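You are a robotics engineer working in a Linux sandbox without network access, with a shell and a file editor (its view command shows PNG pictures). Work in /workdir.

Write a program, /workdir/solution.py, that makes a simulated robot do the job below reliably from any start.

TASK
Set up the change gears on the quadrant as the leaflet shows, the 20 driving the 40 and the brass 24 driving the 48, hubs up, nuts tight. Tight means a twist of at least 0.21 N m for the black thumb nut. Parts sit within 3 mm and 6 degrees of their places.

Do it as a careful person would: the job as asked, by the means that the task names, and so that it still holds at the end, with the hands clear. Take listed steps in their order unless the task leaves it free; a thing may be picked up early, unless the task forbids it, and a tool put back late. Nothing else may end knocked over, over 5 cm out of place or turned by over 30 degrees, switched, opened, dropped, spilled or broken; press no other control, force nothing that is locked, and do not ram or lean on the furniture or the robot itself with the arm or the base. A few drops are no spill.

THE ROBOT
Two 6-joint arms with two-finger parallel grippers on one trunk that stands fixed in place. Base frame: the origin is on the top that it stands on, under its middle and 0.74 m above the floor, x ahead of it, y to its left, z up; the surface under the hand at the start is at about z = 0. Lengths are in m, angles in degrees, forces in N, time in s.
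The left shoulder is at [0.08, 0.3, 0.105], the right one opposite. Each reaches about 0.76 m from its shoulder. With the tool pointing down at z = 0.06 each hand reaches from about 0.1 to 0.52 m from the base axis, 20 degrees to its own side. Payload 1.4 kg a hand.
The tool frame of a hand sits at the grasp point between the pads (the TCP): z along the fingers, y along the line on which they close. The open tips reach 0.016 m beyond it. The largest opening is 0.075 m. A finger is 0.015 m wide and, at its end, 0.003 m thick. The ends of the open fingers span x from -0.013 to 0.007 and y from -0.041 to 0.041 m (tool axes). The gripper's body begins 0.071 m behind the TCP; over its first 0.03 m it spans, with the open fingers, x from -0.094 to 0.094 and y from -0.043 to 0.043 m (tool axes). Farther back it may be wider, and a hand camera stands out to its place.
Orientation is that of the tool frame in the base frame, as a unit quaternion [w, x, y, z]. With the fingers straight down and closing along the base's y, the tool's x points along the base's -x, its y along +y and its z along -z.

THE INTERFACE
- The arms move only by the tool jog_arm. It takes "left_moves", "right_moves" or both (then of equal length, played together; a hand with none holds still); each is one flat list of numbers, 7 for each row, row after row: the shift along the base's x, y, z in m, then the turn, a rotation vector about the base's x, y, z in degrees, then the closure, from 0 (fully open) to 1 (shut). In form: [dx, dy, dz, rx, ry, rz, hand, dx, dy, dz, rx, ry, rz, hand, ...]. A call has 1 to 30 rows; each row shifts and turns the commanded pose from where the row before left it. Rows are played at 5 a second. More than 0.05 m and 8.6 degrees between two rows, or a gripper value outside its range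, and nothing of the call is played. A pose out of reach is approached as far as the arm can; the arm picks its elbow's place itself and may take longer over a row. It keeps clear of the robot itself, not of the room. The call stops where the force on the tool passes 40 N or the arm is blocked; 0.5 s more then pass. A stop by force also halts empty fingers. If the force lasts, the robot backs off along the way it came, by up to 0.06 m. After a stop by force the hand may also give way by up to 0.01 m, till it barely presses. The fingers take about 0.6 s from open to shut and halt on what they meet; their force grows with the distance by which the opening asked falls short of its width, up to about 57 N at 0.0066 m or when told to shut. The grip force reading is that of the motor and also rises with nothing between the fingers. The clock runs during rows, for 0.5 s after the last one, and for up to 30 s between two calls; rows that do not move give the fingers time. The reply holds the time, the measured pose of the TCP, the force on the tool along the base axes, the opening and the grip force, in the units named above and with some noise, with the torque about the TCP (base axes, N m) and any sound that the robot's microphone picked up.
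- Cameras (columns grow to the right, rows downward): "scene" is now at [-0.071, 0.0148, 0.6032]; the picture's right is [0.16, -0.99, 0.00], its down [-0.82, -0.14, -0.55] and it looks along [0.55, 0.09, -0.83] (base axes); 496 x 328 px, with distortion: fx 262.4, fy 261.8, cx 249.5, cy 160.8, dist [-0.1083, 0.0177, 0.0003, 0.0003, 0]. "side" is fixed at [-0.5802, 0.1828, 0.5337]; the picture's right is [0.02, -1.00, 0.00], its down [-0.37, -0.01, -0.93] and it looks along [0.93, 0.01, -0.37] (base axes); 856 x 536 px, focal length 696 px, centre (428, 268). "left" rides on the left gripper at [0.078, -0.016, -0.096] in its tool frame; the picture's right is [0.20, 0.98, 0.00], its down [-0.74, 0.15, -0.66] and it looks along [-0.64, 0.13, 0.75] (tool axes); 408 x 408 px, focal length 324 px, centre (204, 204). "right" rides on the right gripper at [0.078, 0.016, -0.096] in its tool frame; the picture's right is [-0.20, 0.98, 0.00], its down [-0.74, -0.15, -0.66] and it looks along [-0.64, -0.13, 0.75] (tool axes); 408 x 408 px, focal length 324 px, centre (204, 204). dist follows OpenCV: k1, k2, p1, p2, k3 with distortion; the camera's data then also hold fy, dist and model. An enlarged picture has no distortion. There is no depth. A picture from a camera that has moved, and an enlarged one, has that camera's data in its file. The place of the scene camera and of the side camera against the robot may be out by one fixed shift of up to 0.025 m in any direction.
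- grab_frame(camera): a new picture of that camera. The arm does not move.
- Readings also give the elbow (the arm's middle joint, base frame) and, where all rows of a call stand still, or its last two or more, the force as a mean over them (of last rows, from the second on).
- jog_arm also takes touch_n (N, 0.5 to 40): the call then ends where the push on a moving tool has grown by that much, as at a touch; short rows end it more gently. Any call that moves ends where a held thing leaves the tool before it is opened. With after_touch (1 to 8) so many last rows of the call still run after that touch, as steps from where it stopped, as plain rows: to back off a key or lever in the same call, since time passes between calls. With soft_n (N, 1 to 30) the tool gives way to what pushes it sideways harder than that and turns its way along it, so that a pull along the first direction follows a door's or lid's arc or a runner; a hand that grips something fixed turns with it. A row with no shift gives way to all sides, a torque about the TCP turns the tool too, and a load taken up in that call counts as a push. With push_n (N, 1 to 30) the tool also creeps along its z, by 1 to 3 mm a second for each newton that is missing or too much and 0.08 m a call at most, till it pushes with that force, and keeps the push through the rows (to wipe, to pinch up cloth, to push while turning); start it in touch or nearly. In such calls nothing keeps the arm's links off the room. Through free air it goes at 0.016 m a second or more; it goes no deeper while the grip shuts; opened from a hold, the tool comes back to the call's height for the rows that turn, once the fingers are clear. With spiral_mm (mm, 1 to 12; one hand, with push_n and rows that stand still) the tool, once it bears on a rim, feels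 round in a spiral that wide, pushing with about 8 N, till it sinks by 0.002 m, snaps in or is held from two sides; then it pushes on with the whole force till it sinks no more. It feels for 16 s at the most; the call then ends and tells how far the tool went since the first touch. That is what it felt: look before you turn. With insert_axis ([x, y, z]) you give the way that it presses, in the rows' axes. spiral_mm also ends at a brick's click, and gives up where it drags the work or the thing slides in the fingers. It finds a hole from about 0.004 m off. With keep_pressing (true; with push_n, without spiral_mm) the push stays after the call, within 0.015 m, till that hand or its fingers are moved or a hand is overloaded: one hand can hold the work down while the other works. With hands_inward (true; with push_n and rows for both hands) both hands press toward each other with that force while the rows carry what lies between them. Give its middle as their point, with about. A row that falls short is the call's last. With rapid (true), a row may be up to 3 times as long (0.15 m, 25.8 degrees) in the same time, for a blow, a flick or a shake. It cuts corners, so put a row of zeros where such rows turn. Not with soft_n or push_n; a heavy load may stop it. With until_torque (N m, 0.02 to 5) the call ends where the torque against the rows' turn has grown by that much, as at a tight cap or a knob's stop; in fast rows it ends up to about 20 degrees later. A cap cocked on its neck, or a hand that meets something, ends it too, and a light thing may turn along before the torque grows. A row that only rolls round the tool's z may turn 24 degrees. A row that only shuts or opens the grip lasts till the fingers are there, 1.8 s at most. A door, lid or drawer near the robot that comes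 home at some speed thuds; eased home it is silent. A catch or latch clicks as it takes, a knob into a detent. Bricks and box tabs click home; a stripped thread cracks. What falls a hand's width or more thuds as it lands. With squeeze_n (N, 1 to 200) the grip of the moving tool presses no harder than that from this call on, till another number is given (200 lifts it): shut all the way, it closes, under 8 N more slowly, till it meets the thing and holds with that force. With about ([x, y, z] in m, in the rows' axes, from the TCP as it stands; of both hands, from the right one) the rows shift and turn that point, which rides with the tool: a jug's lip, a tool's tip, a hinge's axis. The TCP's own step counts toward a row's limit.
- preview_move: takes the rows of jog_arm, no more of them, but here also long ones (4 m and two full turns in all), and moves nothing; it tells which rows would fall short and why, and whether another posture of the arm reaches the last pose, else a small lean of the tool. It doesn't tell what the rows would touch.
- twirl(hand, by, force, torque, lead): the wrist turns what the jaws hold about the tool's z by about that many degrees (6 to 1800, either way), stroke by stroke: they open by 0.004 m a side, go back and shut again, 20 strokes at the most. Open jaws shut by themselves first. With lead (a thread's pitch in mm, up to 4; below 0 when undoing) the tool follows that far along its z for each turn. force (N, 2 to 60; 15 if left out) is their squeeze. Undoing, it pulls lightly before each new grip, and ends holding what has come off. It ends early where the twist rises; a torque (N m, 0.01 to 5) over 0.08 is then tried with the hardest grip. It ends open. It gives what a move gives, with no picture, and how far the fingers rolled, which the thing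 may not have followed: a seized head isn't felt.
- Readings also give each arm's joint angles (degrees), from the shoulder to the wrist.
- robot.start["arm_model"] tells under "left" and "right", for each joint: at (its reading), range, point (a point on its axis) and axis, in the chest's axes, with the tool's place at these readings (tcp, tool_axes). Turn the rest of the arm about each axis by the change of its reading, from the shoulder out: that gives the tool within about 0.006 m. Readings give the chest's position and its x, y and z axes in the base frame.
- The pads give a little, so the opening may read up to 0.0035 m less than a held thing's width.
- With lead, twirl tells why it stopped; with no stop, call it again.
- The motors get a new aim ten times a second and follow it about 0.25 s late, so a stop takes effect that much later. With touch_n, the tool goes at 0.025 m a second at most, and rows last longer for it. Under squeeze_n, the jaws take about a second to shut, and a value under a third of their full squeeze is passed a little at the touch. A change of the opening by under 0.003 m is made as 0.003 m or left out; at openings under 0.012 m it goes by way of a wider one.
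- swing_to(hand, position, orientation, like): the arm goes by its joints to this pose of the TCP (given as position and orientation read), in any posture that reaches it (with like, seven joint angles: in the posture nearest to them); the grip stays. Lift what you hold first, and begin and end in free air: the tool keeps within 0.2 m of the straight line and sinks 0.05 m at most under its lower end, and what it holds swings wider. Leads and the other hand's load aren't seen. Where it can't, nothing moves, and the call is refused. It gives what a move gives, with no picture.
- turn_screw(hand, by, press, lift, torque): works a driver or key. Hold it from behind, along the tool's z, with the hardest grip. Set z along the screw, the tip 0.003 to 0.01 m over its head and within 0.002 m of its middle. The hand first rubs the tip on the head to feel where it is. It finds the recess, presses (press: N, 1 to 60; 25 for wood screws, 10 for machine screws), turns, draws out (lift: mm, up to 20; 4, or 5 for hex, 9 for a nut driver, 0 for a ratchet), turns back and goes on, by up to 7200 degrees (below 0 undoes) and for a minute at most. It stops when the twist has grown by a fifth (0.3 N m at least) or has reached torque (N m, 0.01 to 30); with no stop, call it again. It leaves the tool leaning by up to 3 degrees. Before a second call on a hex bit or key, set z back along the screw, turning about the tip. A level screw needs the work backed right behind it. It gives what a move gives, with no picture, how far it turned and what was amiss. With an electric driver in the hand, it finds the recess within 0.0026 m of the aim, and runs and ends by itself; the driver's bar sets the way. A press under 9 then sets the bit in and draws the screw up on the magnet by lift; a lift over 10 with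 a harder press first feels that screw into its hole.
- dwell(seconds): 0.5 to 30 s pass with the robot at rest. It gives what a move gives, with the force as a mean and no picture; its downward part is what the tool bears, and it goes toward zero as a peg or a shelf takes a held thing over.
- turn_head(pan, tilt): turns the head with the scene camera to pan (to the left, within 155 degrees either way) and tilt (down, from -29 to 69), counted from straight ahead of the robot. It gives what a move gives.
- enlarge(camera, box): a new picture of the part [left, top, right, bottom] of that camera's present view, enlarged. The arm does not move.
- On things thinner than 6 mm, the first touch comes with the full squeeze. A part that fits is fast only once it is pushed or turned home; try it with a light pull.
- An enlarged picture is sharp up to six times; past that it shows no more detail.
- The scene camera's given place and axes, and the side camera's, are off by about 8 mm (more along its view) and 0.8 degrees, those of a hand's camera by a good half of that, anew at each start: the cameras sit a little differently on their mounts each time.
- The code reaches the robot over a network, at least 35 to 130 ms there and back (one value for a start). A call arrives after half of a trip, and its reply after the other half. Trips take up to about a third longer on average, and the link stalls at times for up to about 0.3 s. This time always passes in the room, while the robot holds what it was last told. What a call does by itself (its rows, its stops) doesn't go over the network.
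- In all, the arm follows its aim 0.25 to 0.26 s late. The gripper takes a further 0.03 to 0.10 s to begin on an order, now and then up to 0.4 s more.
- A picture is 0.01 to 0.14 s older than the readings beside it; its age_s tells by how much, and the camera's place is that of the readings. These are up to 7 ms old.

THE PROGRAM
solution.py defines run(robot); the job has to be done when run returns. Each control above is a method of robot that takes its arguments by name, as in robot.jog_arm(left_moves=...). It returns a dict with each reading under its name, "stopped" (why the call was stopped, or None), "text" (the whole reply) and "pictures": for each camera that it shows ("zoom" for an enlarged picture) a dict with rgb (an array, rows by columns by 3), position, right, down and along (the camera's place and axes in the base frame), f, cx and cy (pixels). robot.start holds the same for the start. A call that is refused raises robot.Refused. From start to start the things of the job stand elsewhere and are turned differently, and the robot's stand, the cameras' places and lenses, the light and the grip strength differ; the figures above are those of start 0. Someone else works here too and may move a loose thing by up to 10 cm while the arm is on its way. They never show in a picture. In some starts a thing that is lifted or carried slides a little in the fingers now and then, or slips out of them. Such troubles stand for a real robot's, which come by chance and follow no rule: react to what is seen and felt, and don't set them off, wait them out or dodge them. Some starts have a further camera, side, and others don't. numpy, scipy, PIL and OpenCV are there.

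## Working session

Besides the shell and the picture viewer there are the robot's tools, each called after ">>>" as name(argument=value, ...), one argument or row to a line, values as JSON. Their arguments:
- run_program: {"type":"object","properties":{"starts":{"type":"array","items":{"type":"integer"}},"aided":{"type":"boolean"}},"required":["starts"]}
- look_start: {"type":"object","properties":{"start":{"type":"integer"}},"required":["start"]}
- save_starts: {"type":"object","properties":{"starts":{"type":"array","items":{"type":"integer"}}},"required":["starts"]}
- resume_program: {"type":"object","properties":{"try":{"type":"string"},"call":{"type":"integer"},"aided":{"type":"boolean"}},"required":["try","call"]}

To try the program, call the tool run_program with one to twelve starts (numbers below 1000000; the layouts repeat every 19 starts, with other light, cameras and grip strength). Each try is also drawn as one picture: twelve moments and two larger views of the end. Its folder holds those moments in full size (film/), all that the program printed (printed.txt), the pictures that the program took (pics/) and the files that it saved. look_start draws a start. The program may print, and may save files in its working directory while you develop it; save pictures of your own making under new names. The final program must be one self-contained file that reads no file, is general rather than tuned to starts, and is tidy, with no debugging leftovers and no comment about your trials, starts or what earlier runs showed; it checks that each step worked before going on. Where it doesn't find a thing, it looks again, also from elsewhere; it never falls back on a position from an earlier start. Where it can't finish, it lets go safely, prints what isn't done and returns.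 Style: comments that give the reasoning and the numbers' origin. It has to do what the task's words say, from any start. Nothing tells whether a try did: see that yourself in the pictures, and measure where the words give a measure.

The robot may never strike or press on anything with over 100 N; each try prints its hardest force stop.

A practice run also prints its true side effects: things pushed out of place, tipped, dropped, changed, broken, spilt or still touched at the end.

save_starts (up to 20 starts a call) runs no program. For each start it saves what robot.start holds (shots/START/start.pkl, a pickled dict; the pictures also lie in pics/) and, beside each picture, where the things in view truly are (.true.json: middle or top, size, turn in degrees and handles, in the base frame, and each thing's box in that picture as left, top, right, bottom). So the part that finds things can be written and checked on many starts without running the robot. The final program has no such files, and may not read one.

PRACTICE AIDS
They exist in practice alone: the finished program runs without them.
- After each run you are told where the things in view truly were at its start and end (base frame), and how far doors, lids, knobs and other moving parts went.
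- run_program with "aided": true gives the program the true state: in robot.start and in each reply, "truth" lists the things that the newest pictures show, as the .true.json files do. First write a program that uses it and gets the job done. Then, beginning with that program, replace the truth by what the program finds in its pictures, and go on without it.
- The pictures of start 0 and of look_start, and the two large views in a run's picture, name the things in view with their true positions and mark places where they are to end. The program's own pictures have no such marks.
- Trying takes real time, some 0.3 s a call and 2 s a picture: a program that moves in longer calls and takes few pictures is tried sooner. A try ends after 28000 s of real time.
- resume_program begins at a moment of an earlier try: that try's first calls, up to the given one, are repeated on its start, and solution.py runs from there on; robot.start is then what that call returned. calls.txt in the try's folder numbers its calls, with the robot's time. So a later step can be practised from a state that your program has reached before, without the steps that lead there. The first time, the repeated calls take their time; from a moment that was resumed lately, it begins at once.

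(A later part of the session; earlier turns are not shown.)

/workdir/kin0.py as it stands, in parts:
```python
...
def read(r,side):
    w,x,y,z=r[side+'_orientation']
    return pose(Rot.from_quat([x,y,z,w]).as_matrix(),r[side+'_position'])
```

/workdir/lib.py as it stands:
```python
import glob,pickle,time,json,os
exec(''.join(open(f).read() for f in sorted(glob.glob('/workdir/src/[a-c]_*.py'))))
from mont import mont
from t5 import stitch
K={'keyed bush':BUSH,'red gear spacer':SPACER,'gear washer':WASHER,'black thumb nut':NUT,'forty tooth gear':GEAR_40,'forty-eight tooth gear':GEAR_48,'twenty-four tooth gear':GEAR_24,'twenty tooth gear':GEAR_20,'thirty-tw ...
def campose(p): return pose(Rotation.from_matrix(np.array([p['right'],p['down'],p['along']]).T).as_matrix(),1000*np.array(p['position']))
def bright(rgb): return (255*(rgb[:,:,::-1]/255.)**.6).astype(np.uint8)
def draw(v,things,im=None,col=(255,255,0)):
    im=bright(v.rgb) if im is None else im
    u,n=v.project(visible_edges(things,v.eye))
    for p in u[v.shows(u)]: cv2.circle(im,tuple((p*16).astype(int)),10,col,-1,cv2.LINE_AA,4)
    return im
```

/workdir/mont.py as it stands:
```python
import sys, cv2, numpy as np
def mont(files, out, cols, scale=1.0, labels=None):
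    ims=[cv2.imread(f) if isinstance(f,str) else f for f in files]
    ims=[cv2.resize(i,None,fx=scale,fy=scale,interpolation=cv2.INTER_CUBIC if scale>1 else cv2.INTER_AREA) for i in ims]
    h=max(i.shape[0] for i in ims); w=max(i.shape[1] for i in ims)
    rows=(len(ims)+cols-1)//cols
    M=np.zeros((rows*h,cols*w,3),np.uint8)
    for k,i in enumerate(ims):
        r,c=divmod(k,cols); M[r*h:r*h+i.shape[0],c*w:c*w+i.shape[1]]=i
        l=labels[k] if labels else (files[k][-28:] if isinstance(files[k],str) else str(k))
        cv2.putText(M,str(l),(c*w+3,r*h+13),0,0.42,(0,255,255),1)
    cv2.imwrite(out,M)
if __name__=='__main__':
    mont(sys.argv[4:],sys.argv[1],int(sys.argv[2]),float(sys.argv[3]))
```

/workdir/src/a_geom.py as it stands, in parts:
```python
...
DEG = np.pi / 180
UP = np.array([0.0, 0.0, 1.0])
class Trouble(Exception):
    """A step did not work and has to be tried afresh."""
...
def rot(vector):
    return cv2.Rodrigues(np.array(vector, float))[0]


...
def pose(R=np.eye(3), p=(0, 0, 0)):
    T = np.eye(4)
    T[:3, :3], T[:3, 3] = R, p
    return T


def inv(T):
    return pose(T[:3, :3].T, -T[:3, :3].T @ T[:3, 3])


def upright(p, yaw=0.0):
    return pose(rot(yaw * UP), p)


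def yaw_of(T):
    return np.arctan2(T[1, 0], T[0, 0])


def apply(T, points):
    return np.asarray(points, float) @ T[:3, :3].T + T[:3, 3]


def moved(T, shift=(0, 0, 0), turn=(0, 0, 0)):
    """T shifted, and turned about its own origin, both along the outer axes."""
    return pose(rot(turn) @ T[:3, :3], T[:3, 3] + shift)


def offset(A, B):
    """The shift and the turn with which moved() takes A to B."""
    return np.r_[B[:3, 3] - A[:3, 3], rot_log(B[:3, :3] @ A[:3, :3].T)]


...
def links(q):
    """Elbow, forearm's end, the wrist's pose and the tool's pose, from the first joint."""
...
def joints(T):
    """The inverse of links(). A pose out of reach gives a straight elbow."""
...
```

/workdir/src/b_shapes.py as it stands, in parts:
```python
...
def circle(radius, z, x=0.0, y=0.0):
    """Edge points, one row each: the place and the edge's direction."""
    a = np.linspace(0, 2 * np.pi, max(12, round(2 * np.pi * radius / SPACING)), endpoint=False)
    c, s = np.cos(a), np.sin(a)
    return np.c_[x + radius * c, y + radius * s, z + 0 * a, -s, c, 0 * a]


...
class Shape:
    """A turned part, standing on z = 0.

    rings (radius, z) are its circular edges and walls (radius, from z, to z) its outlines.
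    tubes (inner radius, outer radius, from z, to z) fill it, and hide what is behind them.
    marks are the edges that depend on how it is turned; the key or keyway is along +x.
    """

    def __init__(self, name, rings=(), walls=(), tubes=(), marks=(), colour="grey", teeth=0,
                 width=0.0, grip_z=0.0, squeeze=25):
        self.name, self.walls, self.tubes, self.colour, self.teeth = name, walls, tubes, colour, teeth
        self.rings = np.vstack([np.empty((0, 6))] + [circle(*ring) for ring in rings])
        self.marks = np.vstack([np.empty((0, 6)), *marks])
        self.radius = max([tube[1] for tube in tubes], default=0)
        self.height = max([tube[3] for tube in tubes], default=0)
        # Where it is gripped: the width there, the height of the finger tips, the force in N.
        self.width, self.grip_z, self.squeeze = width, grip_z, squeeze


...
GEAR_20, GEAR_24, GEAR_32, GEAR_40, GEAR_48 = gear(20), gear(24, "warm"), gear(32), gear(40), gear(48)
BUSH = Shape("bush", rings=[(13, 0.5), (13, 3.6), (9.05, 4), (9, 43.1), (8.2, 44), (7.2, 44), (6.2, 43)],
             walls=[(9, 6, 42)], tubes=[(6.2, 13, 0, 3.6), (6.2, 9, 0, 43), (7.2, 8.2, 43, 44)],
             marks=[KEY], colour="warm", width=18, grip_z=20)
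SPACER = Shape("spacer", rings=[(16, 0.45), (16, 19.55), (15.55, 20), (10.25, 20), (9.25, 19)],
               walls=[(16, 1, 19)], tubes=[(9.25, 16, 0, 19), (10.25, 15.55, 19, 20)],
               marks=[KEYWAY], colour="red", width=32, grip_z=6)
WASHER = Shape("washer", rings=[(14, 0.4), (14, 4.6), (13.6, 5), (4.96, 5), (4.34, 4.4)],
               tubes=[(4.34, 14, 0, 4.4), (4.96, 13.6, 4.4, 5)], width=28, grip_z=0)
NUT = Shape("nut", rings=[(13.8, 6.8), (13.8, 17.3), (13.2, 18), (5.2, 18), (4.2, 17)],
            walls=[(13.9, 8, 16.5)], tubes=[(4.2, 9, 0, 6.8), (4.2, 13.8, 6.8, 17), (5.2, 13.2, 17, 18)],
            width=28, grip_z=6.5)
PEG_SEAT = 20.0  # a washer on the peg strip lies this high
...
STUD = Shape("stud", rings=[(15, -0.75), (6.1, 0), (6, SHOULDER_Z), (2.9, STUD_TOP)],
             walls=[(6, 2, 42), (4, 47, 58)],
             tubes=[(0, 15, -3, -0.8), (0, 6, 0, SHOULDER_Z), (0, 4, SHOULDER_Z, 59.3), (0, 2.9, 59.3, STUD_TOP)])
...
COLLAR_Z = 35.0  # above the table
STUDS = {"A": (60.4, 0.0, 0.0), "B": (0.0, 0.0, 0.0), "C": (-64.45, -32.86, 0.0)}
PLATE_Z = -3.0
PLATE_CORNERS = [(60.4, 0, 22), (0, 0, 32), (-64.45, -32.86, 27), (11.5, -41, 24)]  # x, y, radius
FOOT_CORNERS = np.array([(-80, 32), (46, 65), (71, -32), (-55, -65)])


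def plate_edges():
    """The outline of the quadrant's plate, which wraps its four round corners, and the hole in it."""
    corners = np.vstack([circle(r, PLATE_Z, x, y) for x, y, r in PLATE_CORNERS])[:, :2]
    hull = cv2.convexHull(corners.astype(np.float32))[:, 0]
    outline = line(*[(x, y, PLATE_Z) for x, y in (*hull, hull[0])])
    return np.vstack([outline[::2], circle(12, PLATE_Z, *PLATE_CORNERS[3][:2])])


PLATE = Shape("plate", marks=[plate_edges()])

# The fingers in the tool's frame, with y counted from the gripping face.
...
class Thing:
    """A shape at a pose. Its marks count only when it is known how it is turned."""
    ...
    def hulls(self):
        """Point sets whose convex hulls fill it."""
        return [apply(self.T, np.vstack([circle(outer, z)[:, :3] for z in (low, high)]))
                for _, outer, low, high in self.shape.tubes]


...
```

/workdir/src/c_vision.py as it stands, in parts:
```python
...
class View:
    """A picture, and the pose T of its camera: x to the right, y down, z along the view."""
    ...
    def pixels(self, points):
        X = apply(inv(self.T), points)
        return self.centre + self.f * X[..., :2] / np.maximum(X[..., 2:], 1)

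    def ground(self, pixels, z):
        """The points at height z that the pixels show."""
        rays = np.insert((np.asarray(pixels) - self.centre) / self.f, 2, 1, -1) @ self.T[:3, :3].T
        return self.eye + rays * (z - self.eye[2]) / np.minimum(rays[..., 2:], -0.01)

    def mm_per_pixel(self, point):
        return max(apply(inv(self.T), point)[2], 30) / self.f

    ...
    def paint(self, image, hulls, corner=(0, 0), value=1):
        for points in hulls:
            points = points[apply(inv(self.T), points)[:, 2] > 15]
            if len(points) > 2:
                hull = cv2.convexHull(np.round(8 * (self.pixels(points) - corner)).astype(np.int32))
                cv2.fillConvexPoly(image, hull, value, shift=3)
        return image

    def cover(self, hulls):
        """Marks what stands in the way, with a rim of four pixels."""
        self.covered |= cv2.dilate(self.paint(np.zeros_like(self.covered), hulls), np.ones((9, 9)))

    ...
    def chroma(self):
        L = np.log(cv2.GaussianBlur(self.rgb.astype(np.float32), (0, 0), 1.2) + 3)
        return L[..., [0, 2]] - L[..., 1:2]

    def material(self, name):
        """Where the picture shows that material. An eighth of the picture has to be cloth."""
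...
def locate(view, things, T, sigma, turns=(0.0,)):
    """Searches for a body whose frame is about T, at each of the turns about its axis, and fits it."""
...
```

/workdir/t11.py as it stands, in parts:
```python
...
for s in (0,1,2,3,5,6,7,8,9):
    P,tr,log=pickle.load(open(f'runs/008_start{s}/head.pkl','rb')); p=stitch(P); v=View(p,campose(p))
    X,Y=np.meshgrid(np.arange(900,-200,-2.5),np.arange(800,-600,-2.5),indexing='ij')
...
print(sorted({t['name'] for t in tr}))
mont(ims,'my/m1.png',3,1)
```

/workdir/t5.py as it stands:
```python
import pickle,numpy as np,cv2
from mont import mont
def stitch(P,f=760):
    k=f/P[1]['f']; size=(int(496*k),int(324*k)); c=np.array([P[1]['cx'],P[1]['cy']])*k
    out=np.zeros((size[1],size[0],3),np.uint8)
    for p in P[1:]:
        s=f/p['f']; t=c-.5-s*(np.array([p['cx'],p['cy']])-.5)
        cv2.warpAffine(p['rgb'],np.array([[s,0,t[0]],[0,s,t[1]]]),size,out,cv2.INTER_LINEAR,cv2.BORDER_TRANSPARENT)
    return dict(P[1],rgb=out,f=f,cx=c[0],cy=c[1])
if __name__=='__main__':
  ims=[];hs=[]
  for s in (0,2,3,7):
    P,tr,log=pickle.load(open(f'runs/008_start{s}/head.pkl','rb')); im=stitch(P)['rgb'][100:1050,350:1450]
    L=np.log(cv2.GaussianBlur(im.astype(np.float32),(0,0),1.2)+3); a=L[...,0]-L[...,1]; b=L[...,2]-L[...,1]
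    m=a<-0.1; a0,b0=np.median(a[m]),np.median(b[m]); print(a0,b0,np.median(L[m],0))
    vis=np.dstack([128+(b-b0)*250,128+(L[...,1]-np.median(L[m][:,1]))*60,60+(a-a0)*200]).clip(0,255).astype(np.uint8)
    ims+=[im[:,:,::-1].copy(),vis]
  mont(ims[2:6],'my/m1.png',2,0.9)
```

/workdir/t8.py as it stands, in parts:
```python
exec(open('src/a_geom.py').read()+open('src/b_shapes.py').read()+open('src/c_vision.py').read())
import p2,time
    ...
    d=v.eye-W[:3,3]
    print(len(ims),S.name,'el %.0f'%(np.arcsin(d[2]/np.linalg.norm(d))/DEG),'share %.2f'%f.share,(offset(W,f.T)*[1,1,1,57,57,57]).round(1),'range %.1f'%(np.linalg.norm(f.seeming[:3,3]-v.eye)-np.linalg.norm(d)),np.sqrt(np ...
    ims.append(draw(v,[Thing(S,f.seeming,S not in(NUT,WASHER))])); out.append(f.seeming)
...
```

```bash
cd /workdir; python3 - <<'E'
s=open('src/b_shapes.py').read()
s=s.replace('''    marks are the edges that depend on how it is turned; the key or keyway is along +x.
    """

    def __init__(self, name, rings=(), walls=(), tubes=(), marks=(), colour="grey", teeth=0,
                 width=0.0, grip_z=0.0, squeeze=25):''','''    marks are the edges that depend on how it is turned; the key or keyway is along +x.
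    slabs (pose, half length, half width, radius added all round, from z, to z) fill what is not round.
    """

    def __init__(self, name, rings=(), walls=(), tubes=(), marks=(), slabs=(), colour="grey", teeth=0,
                 width=0.0, grip_z=0.0, squeeze=25):''')
s=s.replace('''        self.radius = max([tube[1] for tube in tubes], default=0)
        self.height = max([tube[3] for tube in tubes], default=0)
''','''        self.solids = [(np.eye(4), 0, 0, *tube[1:]) for tube in tubes] + list(slabs)
        self.radius = max([np.hypot(*solid[1:3]) + solid[3] for solid in self.solids], default=0)
        self.height = max([solid[5] for solid in self.solids], default=0)
        self.hulls = []  # point sets whose convex hulls fill it
        for T, length, width, radius, low, high in self.solids:
            points = np.vstack([circle(max(radius, 1), z)[:, :3] for z in (low, high)])
            self.hulls.append(apply(T, points + np.sign(points) * [length, width, 0]))
''')
s=s.replace('''        """Point sets whose convex hulls fill it."""
        return [apply(self.T, np.vstack([circle(outer, z)[:, :3] for z in (low, high)]))
                for _, outer, low, high in self.shape.tubes]
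''','''        return [apply(self.T, points) for points in self.shape.hulls]
''')
s=s.replace('''FOOT_CORNERS = np.array([(-80, 32), (46, 65), (71, -32), (-55, -65)])
''','')
s=s.replace('''PLATE = Shape("plate", marks=[plate_edges()])
''','''PLATE = Shape("plate", marks=[plate_edges()],
              slabs=[(upright((x, y, 0)), 0, 0, radius, -16, PLATE_Z) for x, y, radius in PLATE_CORNERS]
              + [(upright((-2, -16.4, 0), 14.7 * DEG), 40, 9, 24, -16, PLATE_Z),
                 (upright((-4.5, 0, 0), 14.7 * DEG), 65, 50, 0, -COLLAR_Z, -26)])  # the last is its foot
STRIP = Shape("peg strip", slabs=[(np.eye(4), 70, 22, 0, 0, PEG_SEAT)], colour="warm")
# The leaflet's frame is at the middle of its lower edge, with x pointing behind it.
LEAFLET_WIDTH = 420
LEAFLET = Shape("leaflet", slabs=[(pose(rot([0, -62 * DEG, 0])) @ upright((150, 0, 0)), 150, LEAFLET_WIDTH / 2, 0, -5, 0),
                                  (upright((96, 0, 0)), 96, LEAFLET_WIDTH / 2, 0, 0, 5)])
''')
open('src/b_shapes.py','w').write(s)
E
cat > src/d_survey.py <<'E'
# ---------------------------------------------------------------------------
# Finding things on the table by their outline against the cloth
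# ---------------------------------------------------------------------------

def quadrant_things(T):
    return [Thing(PLATE, T, True)] + [Thing(STUD, T @ upright(place)) for place in STUDS.values()]


def stitch(whole, tiles, zoom):
    """One large picture from enlarged tiles, which all share the axes of the whole one."""
    f, centre = whole["f"] * zoom, np.array([whole["cx"], whole["cy"]]) * zoom
    size = tuple(int(side * zoom) for side in whole["rgb"].shape[1::-1])
    rgb = np.zeros((size[1], size[0], 3), np.uint8)
    for tile in (whole, *tiles):
        scale = f / tile["f"]
        x, y = centre - 0.5 - scale * (np.array([tile["cx"], tile["cy"]]) - 0.5)
        cv2.warpAffine(tile["rgb"], np.array([[scale, 0, x], [0, scale, y]]), size, rgb,
                       cv2.INTER_LINEAR, cv2.BORDER_TRANSPARENT)
    return dict(whole, rgb=rgb, f=f, cx=centre[0], cy=centre[1])


def from_above(view, image, z=0.0, step=4.0):
    """The image laid onto the level z, and the points that its pixels stand for."""
    x, y = np.meshgrid(np.arange(-200, 1000, step), np.arange(-700, 900, step), indexing="ij")
    points = np.dstack([x, y, z + 0 * x])
    return cv2.remap(image, view.pixels(points).astype(np.float32), None, cv2.INTER_NEAREST), points


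def largest_patch(mask):
    labels, count = ndimage.label(mask)
    return labels == 1 + np.bincount(labels.ravel(), minlength=count + 2)[1:].argmax()


def find_quadrant(view):
    """The plate is the only large olive patch that lies within the cloth."""
    cloth, points = from_above(view, view.material("cloth"), COLLAR_Z)
    olive = from_above(view, view.material("olive"), COLLAR_Z)[0]
    olive = largest_patch(ndimage.binary_opening(olive & ndimage.binary_fill_holes(cloth), iterations=2))
    if olive.sum() < 100:
        raise Trouble("the quadrant is not in view")
    # The plate's middle is 15 mm from the middle stud, in a direction that is not known yet.
    T = upright(points[olive].mean(0))
    return locate(view, quadrant_things(T), T, np.array([20, 20, 3, 0.01, 0.01, 0.05]), np.arange(0, 360, 5) * DEG)


def find_leaflet(view):
    """The leaflet's lower edge has bright paper behind it, and cloth before it and past both ends."""
    cloth, points = from_above(view, view.material("cloth").astype(np.float32))
    light = from_above(view, view.rgb[..., 1].astype(np.float32))[0]
    paper = (1 - cloth) * (light > 1.15 * np.median(light[cloth > 0]))
    x, y = np.mgrid[-240:241:4, -240:241:4]
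    best = (0.0, None)
    for yaw in np.arange(-90, 90, 1.5) * DEG:
        behind, along = x * np.cos(yaw) + y * np.sin(yaw), np.abs(y * np.cos(yaw) - x * np.sin(yaw))
        within = along < LEAFLET_WIDTH / 2
        bands = [(paper, within & (behind > 0) & (behind < 16)), (cloth, within & (behind < 0) & (behind > -12)),
                 (cloth, ~within & (along < LEAFLET_WIDTH / 2 + 24) & (behind > 0) & (behind < 12))]
        score = sum(cv2.filter2D(image, -1, np.float32(band / band.sum())) for image, band in bands) / 3
        if score.max() > best[0]:
            best = (score.max(), upright(points.reshape(-1, 3)[score.argmax()], yaw))
    return [Thing(LEAFLET, best[1])] if best[0] > 0.7 else []


def find_table(view):
    """The corners of the cloth's outline."""
    cloth, points = from_above(view, view.material("cloth"))
    cloth = points[largest_patch(ndimage.binary_opening(cloth, iterations=3))]
    return cv2.approxPolyDP(cv2.convexHull(cloth[:, :2].astype(np.float32)), 8, True)[:, 0]


def match_outline(view, thing, reach):
    """Slides the thing's outline over the picture, by up to reach pixels.

    The score is 1 where its material fills the outline and a 4 mm band round it has none.
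    Returns the best places with their scores.
    """
    name = thing.shape.colour
    if name not in view.cache:
        view.cache[name] = (view.material(name) - np.float32(0.5)) * (view.covered == 0)
    hulls = thing.hulls()
    u = view.pixels(np.vstack(hulls))
    band = int(np.ceil(4 / view.mm_per_pixel(thing.place)))
    corner = np.floor(u.min(0)).astype(int) - band - 1
    size = np.ceil(u.max(0)).astype(int) + band + 2 - corner
    if size.max() > view.size.max():
        return []
    inside = view.paint(np.zeros(size[::-1], np.uint8), hulls, corner)
    ring = cv2.dilate(inside, cv2.getStructuringElement(cv2.MORPH_ELLIPSE, (2 * band + 1,) * 2)) - inside
    window = cv2.warpAffine(view.cache[name], np.c_[np.eye(2), reach - corner], tuple(size + 2 * reach),
                            flags=cv2.INTER_NEAREST)
    score = cv2.matchTemplate(window, np.float32(inside / inside.sum() - ring / ring.sum()), cv2.TM_CCORR)
    middle = thing.place + UP * thing.shape.height / 2
    found = []
    for y, x in np.argwhere((score > 0.25) & (score >= ndimage.maximum_filter(score, 3 * band))):
        shift = view.ground(view.pixels(middle) + (x - reach, y - reach), middle[2]) - middle
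        found.append((float(score[y, x]), Thing(thing.shape, moved(thing.T, shift))))
    return sorted(found, key=lambda pair: -pair[0])[:4]


def sightings(view, shape, wanted, z=0.0, yaws=(0.0,)):
    """Scored things of that shape, best first, from wherever wanted(place) holds."""
    # Over a step of 7 degrees the outline changes little.
    step = int(0.12 * view.f)
    mask = view.material(shape.colour) * (view.covered == 0)
    found = []
    for x, y in itertools.product(*[range(step // 2, side, step) for side in view.size]):
        place = view.ground((x, y), z + shape.height / 2) * [1, 1, 0] + UP * z
        near = mask[max(y - step, 0):y + step, max(x - step, 0):x + step]
        if near.sum() < 30 or not wanted(place, 2 * step * view.mm_per_pixel(place)):
            continue
        for yaw in yaws:
            for _, thing in match_outline(view, Thing(shape, upright(place, yaw)), step // 2 + 2):
                found += match_outline(view, thing, step // 6)[:1]
    return sorted([pair for pair in found if wanted(pair[1].place, 0)], key=lambda pair: -pair[0])
E
sed -i 's/\[a-c\]_/[a-d]_/; s/^from t5 import stitch//' lib.py
cat > t12.py <<'E'
from lib import *
import sys
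ims=[]
for s in (0,1,2,3,5,6,7,8,9):
    t0=time.time()
    P,tr,log=pickle.load(open(f'runs/008_start{s}/head.pkl','rb')); p=stitch(P[1],P[2:],3.2); v=View(p,campose(p))
    f=find_quadrant(v); sig=np.array([10,10,15,.014,.014,.05])
    f=locate(v,quadrant_things(f.T),f.T,sig); f=Fit(v,quadrant_things(f.T),f.T,f.T,sig)
    Q=upright([*f.T[:2,3],COLLAR_Z],yaw_of(f.T)); v.T=Q@inv(f.T)@v.T
    print(s,'share %.2f'%f.share,(offset(Q,f.T)*[1,1,1,57,57,57]).round(1),Q[:2,3].round(),'yaw %.1f'%(yaw_of(Q)/DEG),np.sqrt(np.diag(f.covariance)).round(3),'%.1f'%(time.time()-t0))
    L=find_leaflet(v); tab=find_table(v); print('   leaflet',L and (L[0].place.round(),round(yaw_of(L[0].T)/DEG),apply(L[0].T,[96.5,0,0]).round()),'%.1f'%(time.time()-t0))
    for t in quadrant_things(Q)+L: v.cover(t.hulls())
    wanted=lambda p,m: cv2.pointPolygonTest(tab,(float(p[0]),float(p[1])),True)>5-m
    al=[]
    for S in (GEAR_48,GEAR_40,GEAR_32,GEAR_24,GEAR_20,BUSH,SPACER,NUT): al+=sightings(v,S,wanted)
    al+=sightings(v,WASHER,wanted,PEG_SEAT); al+=sightings(v,STRIP,wanted,0,np.arange(0,180,10)*DEG)
    al.sort(key=lambda p:-p[0]); keep=[]
    for sc,t in al:
        if all(np.linalg.norm((t.place-k.place)[:2])>(t.shape.radius+k.shape.radius-6 if STRIP not in (t.shape,k.shape) else 40 if t.shape==k.shape else 0 if WASHER in (t.shape,k.shape) else 25) for _,k in keep): keep.append((sc,t))
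    im=draw(v,quadrant_things(Q)); o=''
    for sc,t in keep:
        d=[(np.array(x['centre'][:2])*1000-t.place[:2]) for x in tr if K.get(x['name'])==t.shape]; d=min(d,key=np.linalg.norm) if d else np.array([99,99])
        o+=f" {t.shape.name[:3]}:{sc:.2f}"+('' if np.linalg.norm(d)<40 else '!')
        m=v.paint(np.zeros(im.shape[:2],np.uint8),t.hulls()); cv2.drawContours(im,cv2.findContours(m,0,1)[0],-1,(0,0,255) if np.linalg.norm(d)>40 else (255,0,0),1)
        cv2.putText(im,f"{t.shape.name[:2]}{sc*100:.0f}",tuple(v.pixels(t.place).astype(int)),0,.6,(0,255,255),2)
    im[cv2.morphologyEx(v.covered,cv2.MORPH_GRADIENT,np.ones((3,3)))>0]=(255,0,255)
    cv2.polylines(im,[v.pixels(np.c_[tab,0*tab[:,0]]).astype(np.int32)],True,(0,255,0),2)
    print('  ',o,'%.1f'%(time.time()-t0)); ims.append(im[50:1040,300:1450])
mont([ims[i] for i in (0,1,6,8)],'my/m1.png',2,.8)
E
python3 t12.py
```

```text
0 share 0.63 [ 0.   0.  10.3  0.3  0.3 -0. ] [361. 148.] yaw 29.9 [1.270e+00 3.770e-01 1.622e+00 2.000e-03 2.000e-03 1.000e-03] 6.8
   leaflet (array([528.,  -4.,   0.]), -45, array([596., -72.,   0.])) 8.1
    nut:0.91 48-:0.91 nut:0.91 nut:0.89 was:0.88 20-:0.87 spa:0.87 40-:0.87 was:0.85 32-:0.85! bus:0.85 bus:0.84 was:0.84 spa:0.83 24-:0.79 bus:0.75 peg:0.59! 40-:0.53! 40-:0.53! nut:0.50! was:0.47! 20-:0.46! 48-:0.42! was:0.40! bus:0.40! was:0.40! 32-:0.39! nut:0.36! bus:0.36! was:0.35! nut:0.33! nut:0.33! nut:0.29! peg:0.28! nut:0.28! was:0.28! was:0.28! was:0.28! peg:0.27! was:0.27! 32-:0.27! nut:0.26! peg:0.26! peg:0.26! peg:0.26! nut:0.26! 12.8
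1 share 0.61 [ 0.   0.   1.7  0.4 -0.4  0. ] [320. 119.] yaw 29.9 [1.119e+00 2.870e-01 1.605e+00 1.000e-03 1.000e-03 1.000e-03] 6.5
   leaflet (array([460., -40.,   0.]), -42, array([ 532., -105.,    0.])) 7.7
    nut:0.94 48-:0.91 was:0.90! was:0.89 40-:0.88 was:0.88 bus:0.86 spa:0.86 was:0.86 20-:0.85 32-:0.83! bus:0.79 24-:0.79 bus:0.76 was:0.59! spa:0.58 peg:0.54! 40-:0.53! 40-:0.52! 48-:0.45! bus:0.44! bus:0.42! bus:0.41! was:0.40! nut:0.37! nut:0.36! nut:0.35! was:0.33! 20-:0.33! bus:0.32! was:0.30! 32-:0.28! nut:0.27! peg:0.27! was:0.26! peg:0.26! was:0.26! 20-:0.25! was:0.25! peg:0.25! 12.6
2 share 0.60 [ 0.   0.  -5.6 -0.6 -0.3 -0. ] [415. 195.] yaw 30.2 [1.434e+00 5.160e-01 1.676e+00 2.000e-03 2.000e-03 1.000e-03] 7.0
   leaflet (array([576.,  44.,   0.]), -45, array([644., -24.,   0.])) 8.3
    was:0.93! was:0.92! was:0.90! 48-:0.89 40-:0.88 was:0.87 spa:0.87 was:0.87 was:0.85 bus:0.83 bus:0.82 20-:0.82 32-:0.81! 24-:0.79 spa:0.74 bus:0.73 peg:0.55! 40-:0.53! 40-:0.52! was:0.47! was:0.43! was:0.42! 48-:0.42! 20-:0.40! bus:0.40! was:0.39! bus:0.39! was:0.37! nut:0.35! was:0.35! peg:0.34! was:0.33! peg:0.31! peg:0.30! nut:0.30! peg:0.29! bus:0.29! 20-:0.29! peg:0.29! peg:0.28! 32-:0.28! peg:0.28! was:0.28! peg:0.27! nut:0.27! was:0.26! peg:0.26! nut:0.26! was:0.26! nut:0.25! was:0.25! nut:0.25! was:0.25! was:0.25! 13.0
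3 share 0.60 [  0.    0.  -25.2   0.6   0.4  -0. ] [410. 193.] yaw 30.2 [1.424e+00 5.140e-01 1.736e+00 2.000e-03 2.000e-03 1.000e-03] 7.0
   leaflet (array([568.,  44.,   0.]), -45, array([636., -24.,   0.])) 8.3
    was:0.92! was:0.91! was:0.90! 48-:0.90 40-:0.89 spa:0.88 32-:0.87! was:0.86 bus:0.85 spa:0.84 was:0.83 was:0.82 bus:0.80 24-:0.77 20-:0.75 bus:0.72 peg:0.60! was:0.53! 40-:0.53! 40-:0.53! 48-:0.43! 32-:0.40! was:0.40! bus:0.39! was:0.39! 40-:0.36! nut:0.35! was:0.34! nut:0.33! was:0.30! peg:0.29! 32-:0.29! nut:0.28! peg:0.28! was:0.28! peg:0.27! was:0.27! was:0.26! peg:0.25! was:0.25! was:0.25! peg:0.25! 12.9
5 share 0.61 [ 0.   0.  -5.2 -0.1  0.9 -0. ] [404. 188.] yaw 30.2 [1.426e+00 5.030e-01 1.703e+00 2.000e-03 2.000e-03 1.000e-03] 7.1
   leaflet (array([560.,  36.,   0.]), -45, array([628., -32.,   0.])) 8.4
    was:0.94! was:0.90! 48-:0.88 was:0.87 was:0.87 was:0.86 32-:0.85! 40-:0.84 spa:0.83 bus:0.82 bus:0.82 bus:0.81 spa:0.80 24-:0.78 20-:0.76 was:0.75! peg:0.58! 40-:0.53! 40-:0.52! was:0.46! 40-:0.45! was:0.43! bus:0.42! 40-:0.41! 48-:0.41! bus:0.41! nut:0.41! was:0.39! nut:0.35! nut:0.33! nut:0.31! bus:0.28! peg:0.28! peg:0.26! peg:0.26! was:0.26! peg:0.26! 40-:0.26! was:0.25! nut:0.25! was:0.25! 12.9
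6 share 0.62 [ 0.   0.  -3.4  0.1 -0.4 -0. ] [403. 186.] yaw 29.6 [1.404e+00 4.930e-01 1.673e+00 2.000e-03 2.000e-03 1.000e-03] 7.3
   leaflet (array([536.,   0.,   0.]), -45, array([604., -68.,   0.])) 8.6
    was:0.94! was:0.92! was:0.92! 48-:0.90 40-:0.89 was:0.88 bus:0.88 was:0.86 32-:0.85! bus:0.85 was:0.85 spa:0.84 spa:0.80 20-:0.79 24-:0.77 bus:0.72 peg:0.59! 40-:0.53! 40-:0.53! 48-:0.45! was:0.43! peg:0.42! bus:0.41! was:0.41! nut:0.41! peg:0.37! nut:0.34! was:0.32! was:0.32! 40-:0.32! was:0.32! nut:0.31! 48-:0.29! was:0.29! bus:0.28! nut:0.27! was:0.27! peg:0.26! peg:0.26! was:0.26! peg:0.26! peg:0.26! peg:0.25! 12.9
7 share 0.63 [ 0.   0.  -0.1 -0.  -0.6 -0. ] [410. 176.] yaw 29.3 [1.431e+00 4.640e-01 1.671e+00 2.000e-03 2.000e-03 1.000e-03] 6.7
   leaflet (array([568.,  24.,   0.]), -46, array([634., -46.,   0.])) 7.9
    nut:0.93 nut:0.92 nut:0.92 48-:0.91 40-:0.89 was:0.88 was:0.88 32-:0.87! was:0.86 bus:0.85 bus:0.84 20-:0.81 spa:0.81 bus:0.79 spa:0.78 24-:0.76 peg:0.58! 40-:0.53! 40-:0.52! 40-:0.45! 48-:0.45! was:0.43! bus:0.41! was:0.40! nut:0.38! bus:0.38! nut:0.35! peg:0.34! peg:0.34! was:0.32! nut:0.32! nut:0.31! 32-:0.30! peg:0.29! peg:0.28! bus:0.28! nut:0.26! nut:0.26! peg:0.25! was:0.25! 12.4
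8 share 0.63 [ 0.   0.  -3.1  0.4 -0.   0. ] [383. 215.] yaw 30.8 [1.351e+00 5.800e-01 1.680e+00 2.000e-03 2.000e-03 1.000e-03] 7.2
   leaflet (array([516.,  56.,   0.]), -46, array([582., -14.,   0.])) 8.5
    nut:0.94 was:0.93! was:0.93! 48-:0.91 40-:0.86 32-:0.86! spa:0.86 20-:0.85 was:0.84 was:0.84 was:0.80 24-:0.79 bus:0.77 bus:0.76 spa:0.73 bus:0.73 peg:0.60! 40-:0.53! 40-:0.52! 32-:0.45! was:0.44! nut:0.44! 48-:0.43! was:0.43! bus:0.37! 20-:0.36! nut:0.35! was:0.32! peg:0.31! was:0.30! peg:0.29! nut:0.29! nut:0.29! peg:0.28! nut:0.27! peg:0.27! 32-:0.27! was:0.26! 20-:0.26! was:0.26! was:0.26! 13.4
9 share 0.60 [  0.    0.  -20.4   0.1   0.5  -0. ] [332. 283.] yaw 30.1 [1.208e+00 7.830e-01 1.737e+00 2.000e-03 2.000e-03 1.000e-03] 7.8
   leaflet (array([520., 160.,   0.]), -45, array([588.,  92.,   0.])) 9.0
    was:0.94! was:0.92! was:0.91 48-:0.90 was:0.90 32-:0.87! was:0.86 bus:0.85 bus:0.84 bus:0.84 was:0.82! 40-:0.81 24-:0.79 20-:0.77 spa:0.74 spa:0.72 peg:0.60! 40-:0.53! 40-:0.52! was:0.52! was:0.50! bus:0.47! bus:0.47! bus:0.47! 40-:0.45! 48-:0.45! nut:0.43! 40-:0.42! was:0.42! peg:0.37! was:0.36! nut:0.35! peg:0.34! peg:0.34! nut:0.34! was:0.34! was:0.32! was:0.32! peg:0.29! was:0.29! nut:0.28! nut:0.28! peg:0.27! nut:0.27! was:0.27! nut:0.27! bus:0.27 was:0.27! nut:0.27! peg:0.26! peg:0.26! was:0.25! nut:0.25! 13.4
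```

View /workdir/my/m1.png

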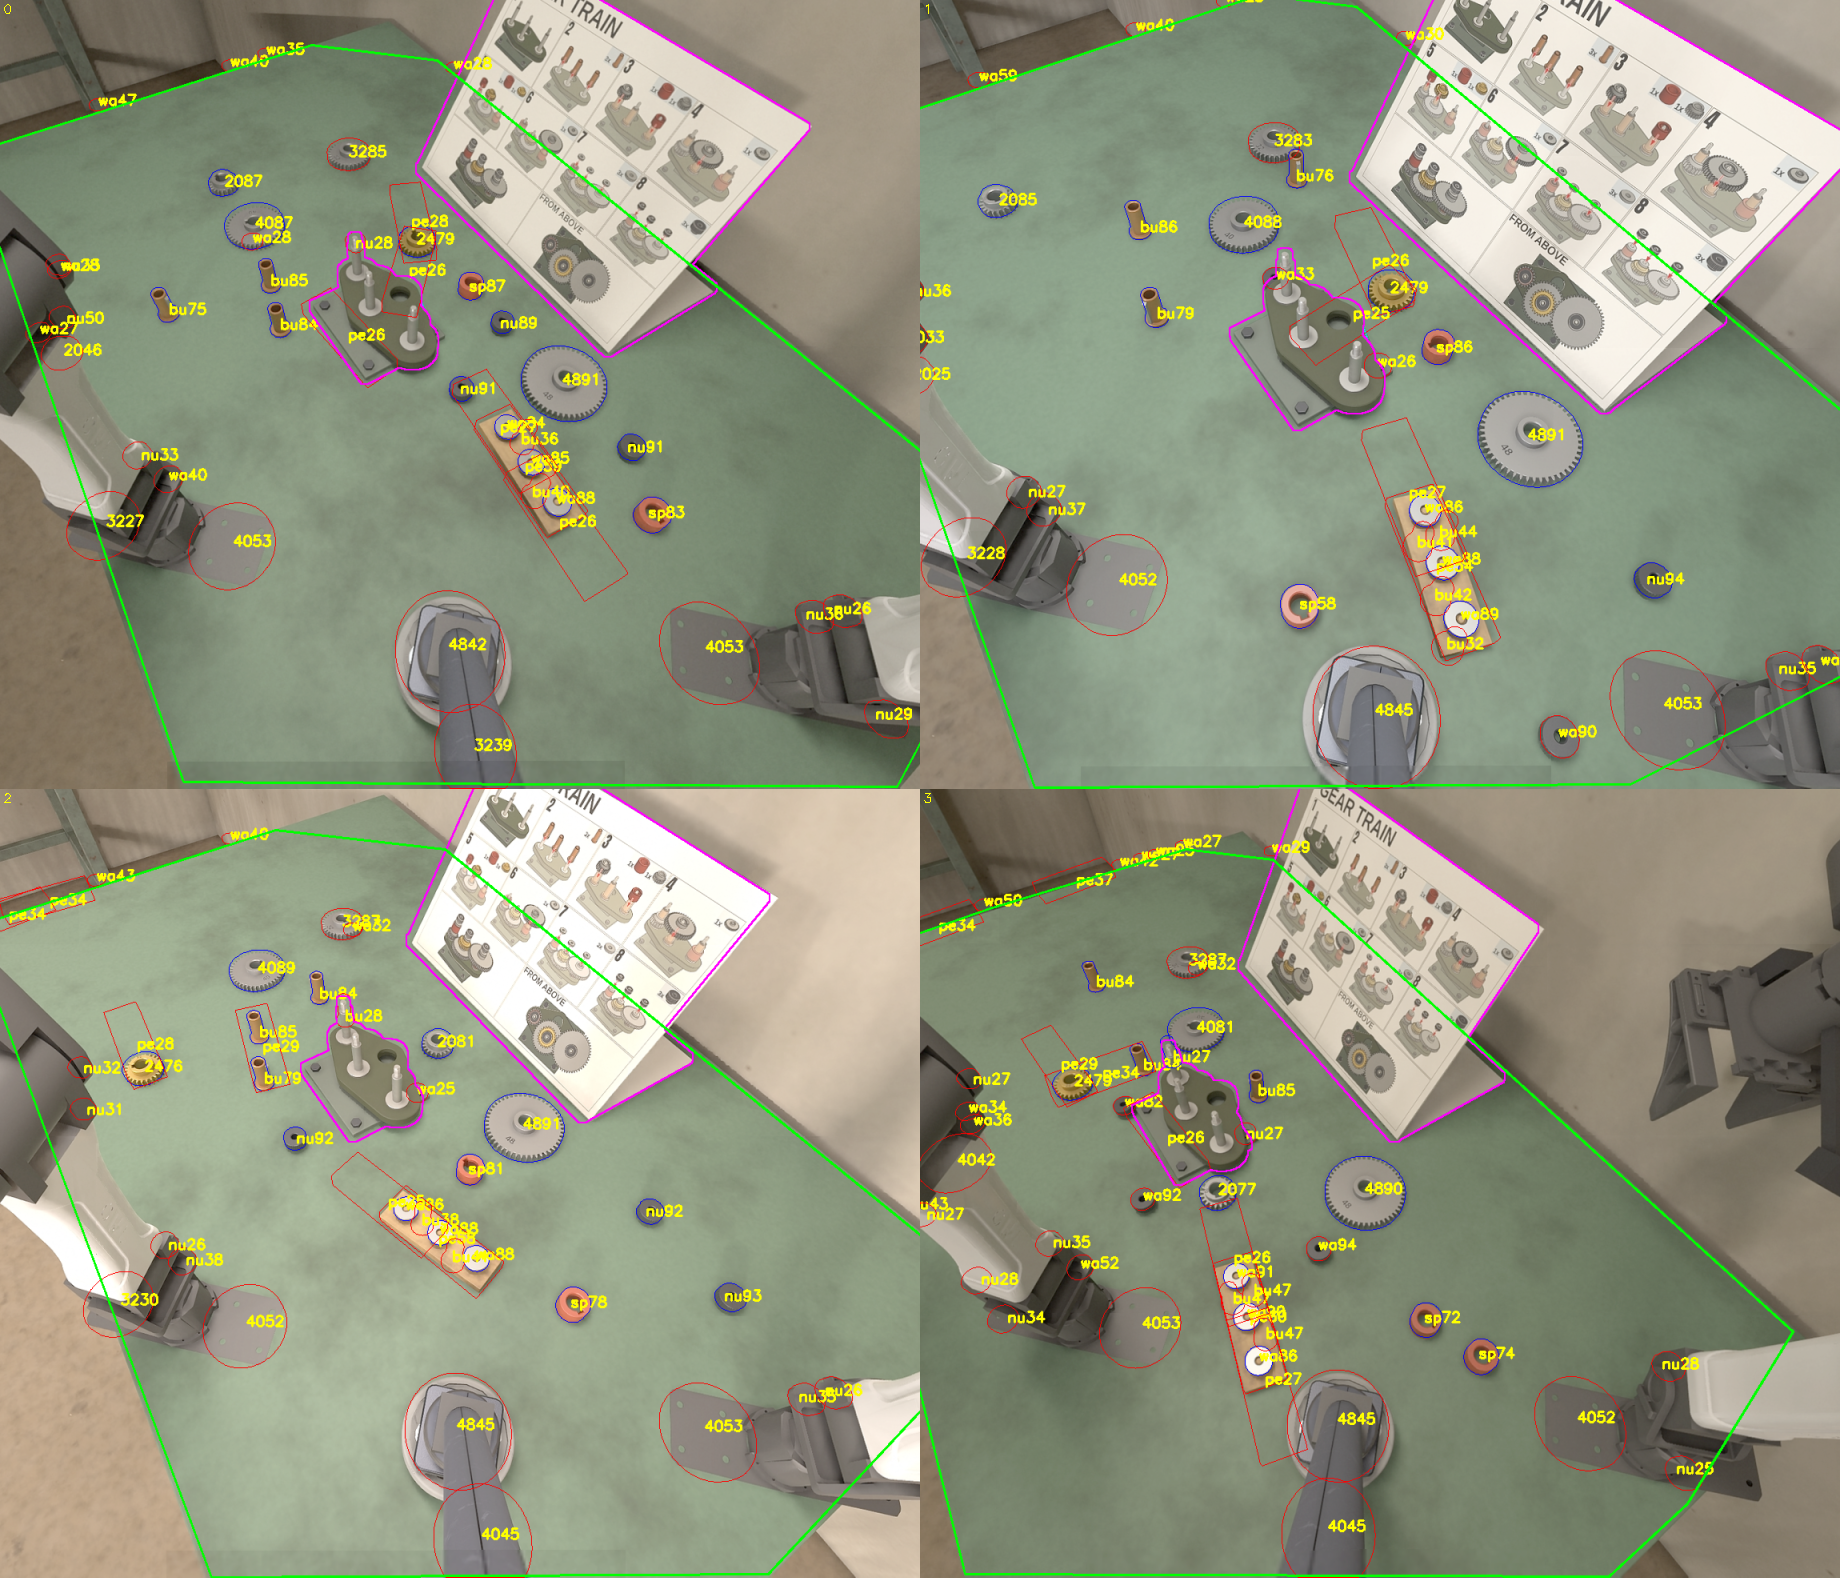

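```bash
cd /workdir; cat > t13.py <<'E'
from lib import *
P,tr,log=pickle.load(open(f'runs/008_start1/head.pkl','rb')); p=stitch(P[1],P[2:],3.2); v=View(p,campose(p))
c=v.chroma(); lit=c[v.rgb[...,1]>25]; c-=np.median(lit[lit[:,0]<=np.percentile(lit[:,0],20)],0)
x,y=int((1300-920)/.8+300),int(606/.8+50)
print(np.round(c[y,x-26:x+26:3],2).tolist()); print(v.rgb[y,x-26:x+26:3].tolist())
ims=[]
for s in range(19):
    d=pickle.load(open(f'shots/{s}/start.pkl','rb'))
    if 'side' in d['pictures']:
        p=d['pictures']['side']; v=View(p,campose(p)); im=bright(p['rgb'])
        for z in range(0,600,50):
            u=v.pixels(circle(30,z)[:,:3]); cv2.polylines(im,[u.astype(np.int32)],True,(0,255,255))
        for side,sg in(('left',1),('right',-1)):
            w,x,y,z=d[side+'_orientation']; O=np.array([60,300*sg,105.1]); T=pose(Rotation.from_quat([x,y,z,w]).as_matrix(),1000*np.array(d[side+'_position'])-O)
            e,n,W,T=links(joints(T)); pts=np.array([[0,0,-105],[0,0,0],[20,0,0],e,n,W[:3,3],T[:3,3]])+O
            cv2.polylines(im,[v.pixels(pts).astype(np.int32)],False,(0,0,255))
            for q in pts: cv2.circle(im,tuple(v.pixels(q).astype(int)),int(40/v.mm_per_pixel(q)),(255,0,0))
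        ims.append(im); print(s,end=' ')
mont(ims[:4],'my/m1.png',2)
E
python3 t13.py
```

```text
[[0.17000000178813934, 0.05000000074505806], [0.5899999737739563, 0.10000000149011612], [0.6600000262260437, 0.14000000059604645], [0.6700000166893005, 0.14000000059604645], [0.8100000023841858, 0.009999999776482582], [0.28999999165534973, 0.0], [0.09000000357627869, 0.05999999865889549], [0.10000000149011612, 0.05999999865889549], [0.09000000357627869, 0.05999999865889549], [0.09000000357627869, 0.05000000074505806], [0.10000000149011612, 0.05999999865889549], [0.10000000149011612, 0.07000000029802322], [0.12999999523162842, 0.07000000029802322], [0.6100000143051147, 0.019999999552965164], [0.7300000190734863, 0.11999999731779099], [0.6800000071525574, 0.14000000059604645], [0.6499999761581421, 0.12999999523162842], [0.33000001311302185, 0.05000000074505806]]
[[87, 98, 80], [182, 118, 101], [218, 140, 124], [217, 138, 123], [120, 53, 36], [49, 53, 42], [50, 58, 47], [62, 71, 58], [71, 82, 66], [77, 88, 72], [76, 87, 71], [70, 80, 65], [68, 77, 64], [95, 67, 52], [227, 143, 127], [217, 137, 122], [221, 145, 129], [88, 87, 70]]
0 1 2 3 4 5 6 7 8 9 10 11 12 13 14 15 16 17 18 
```

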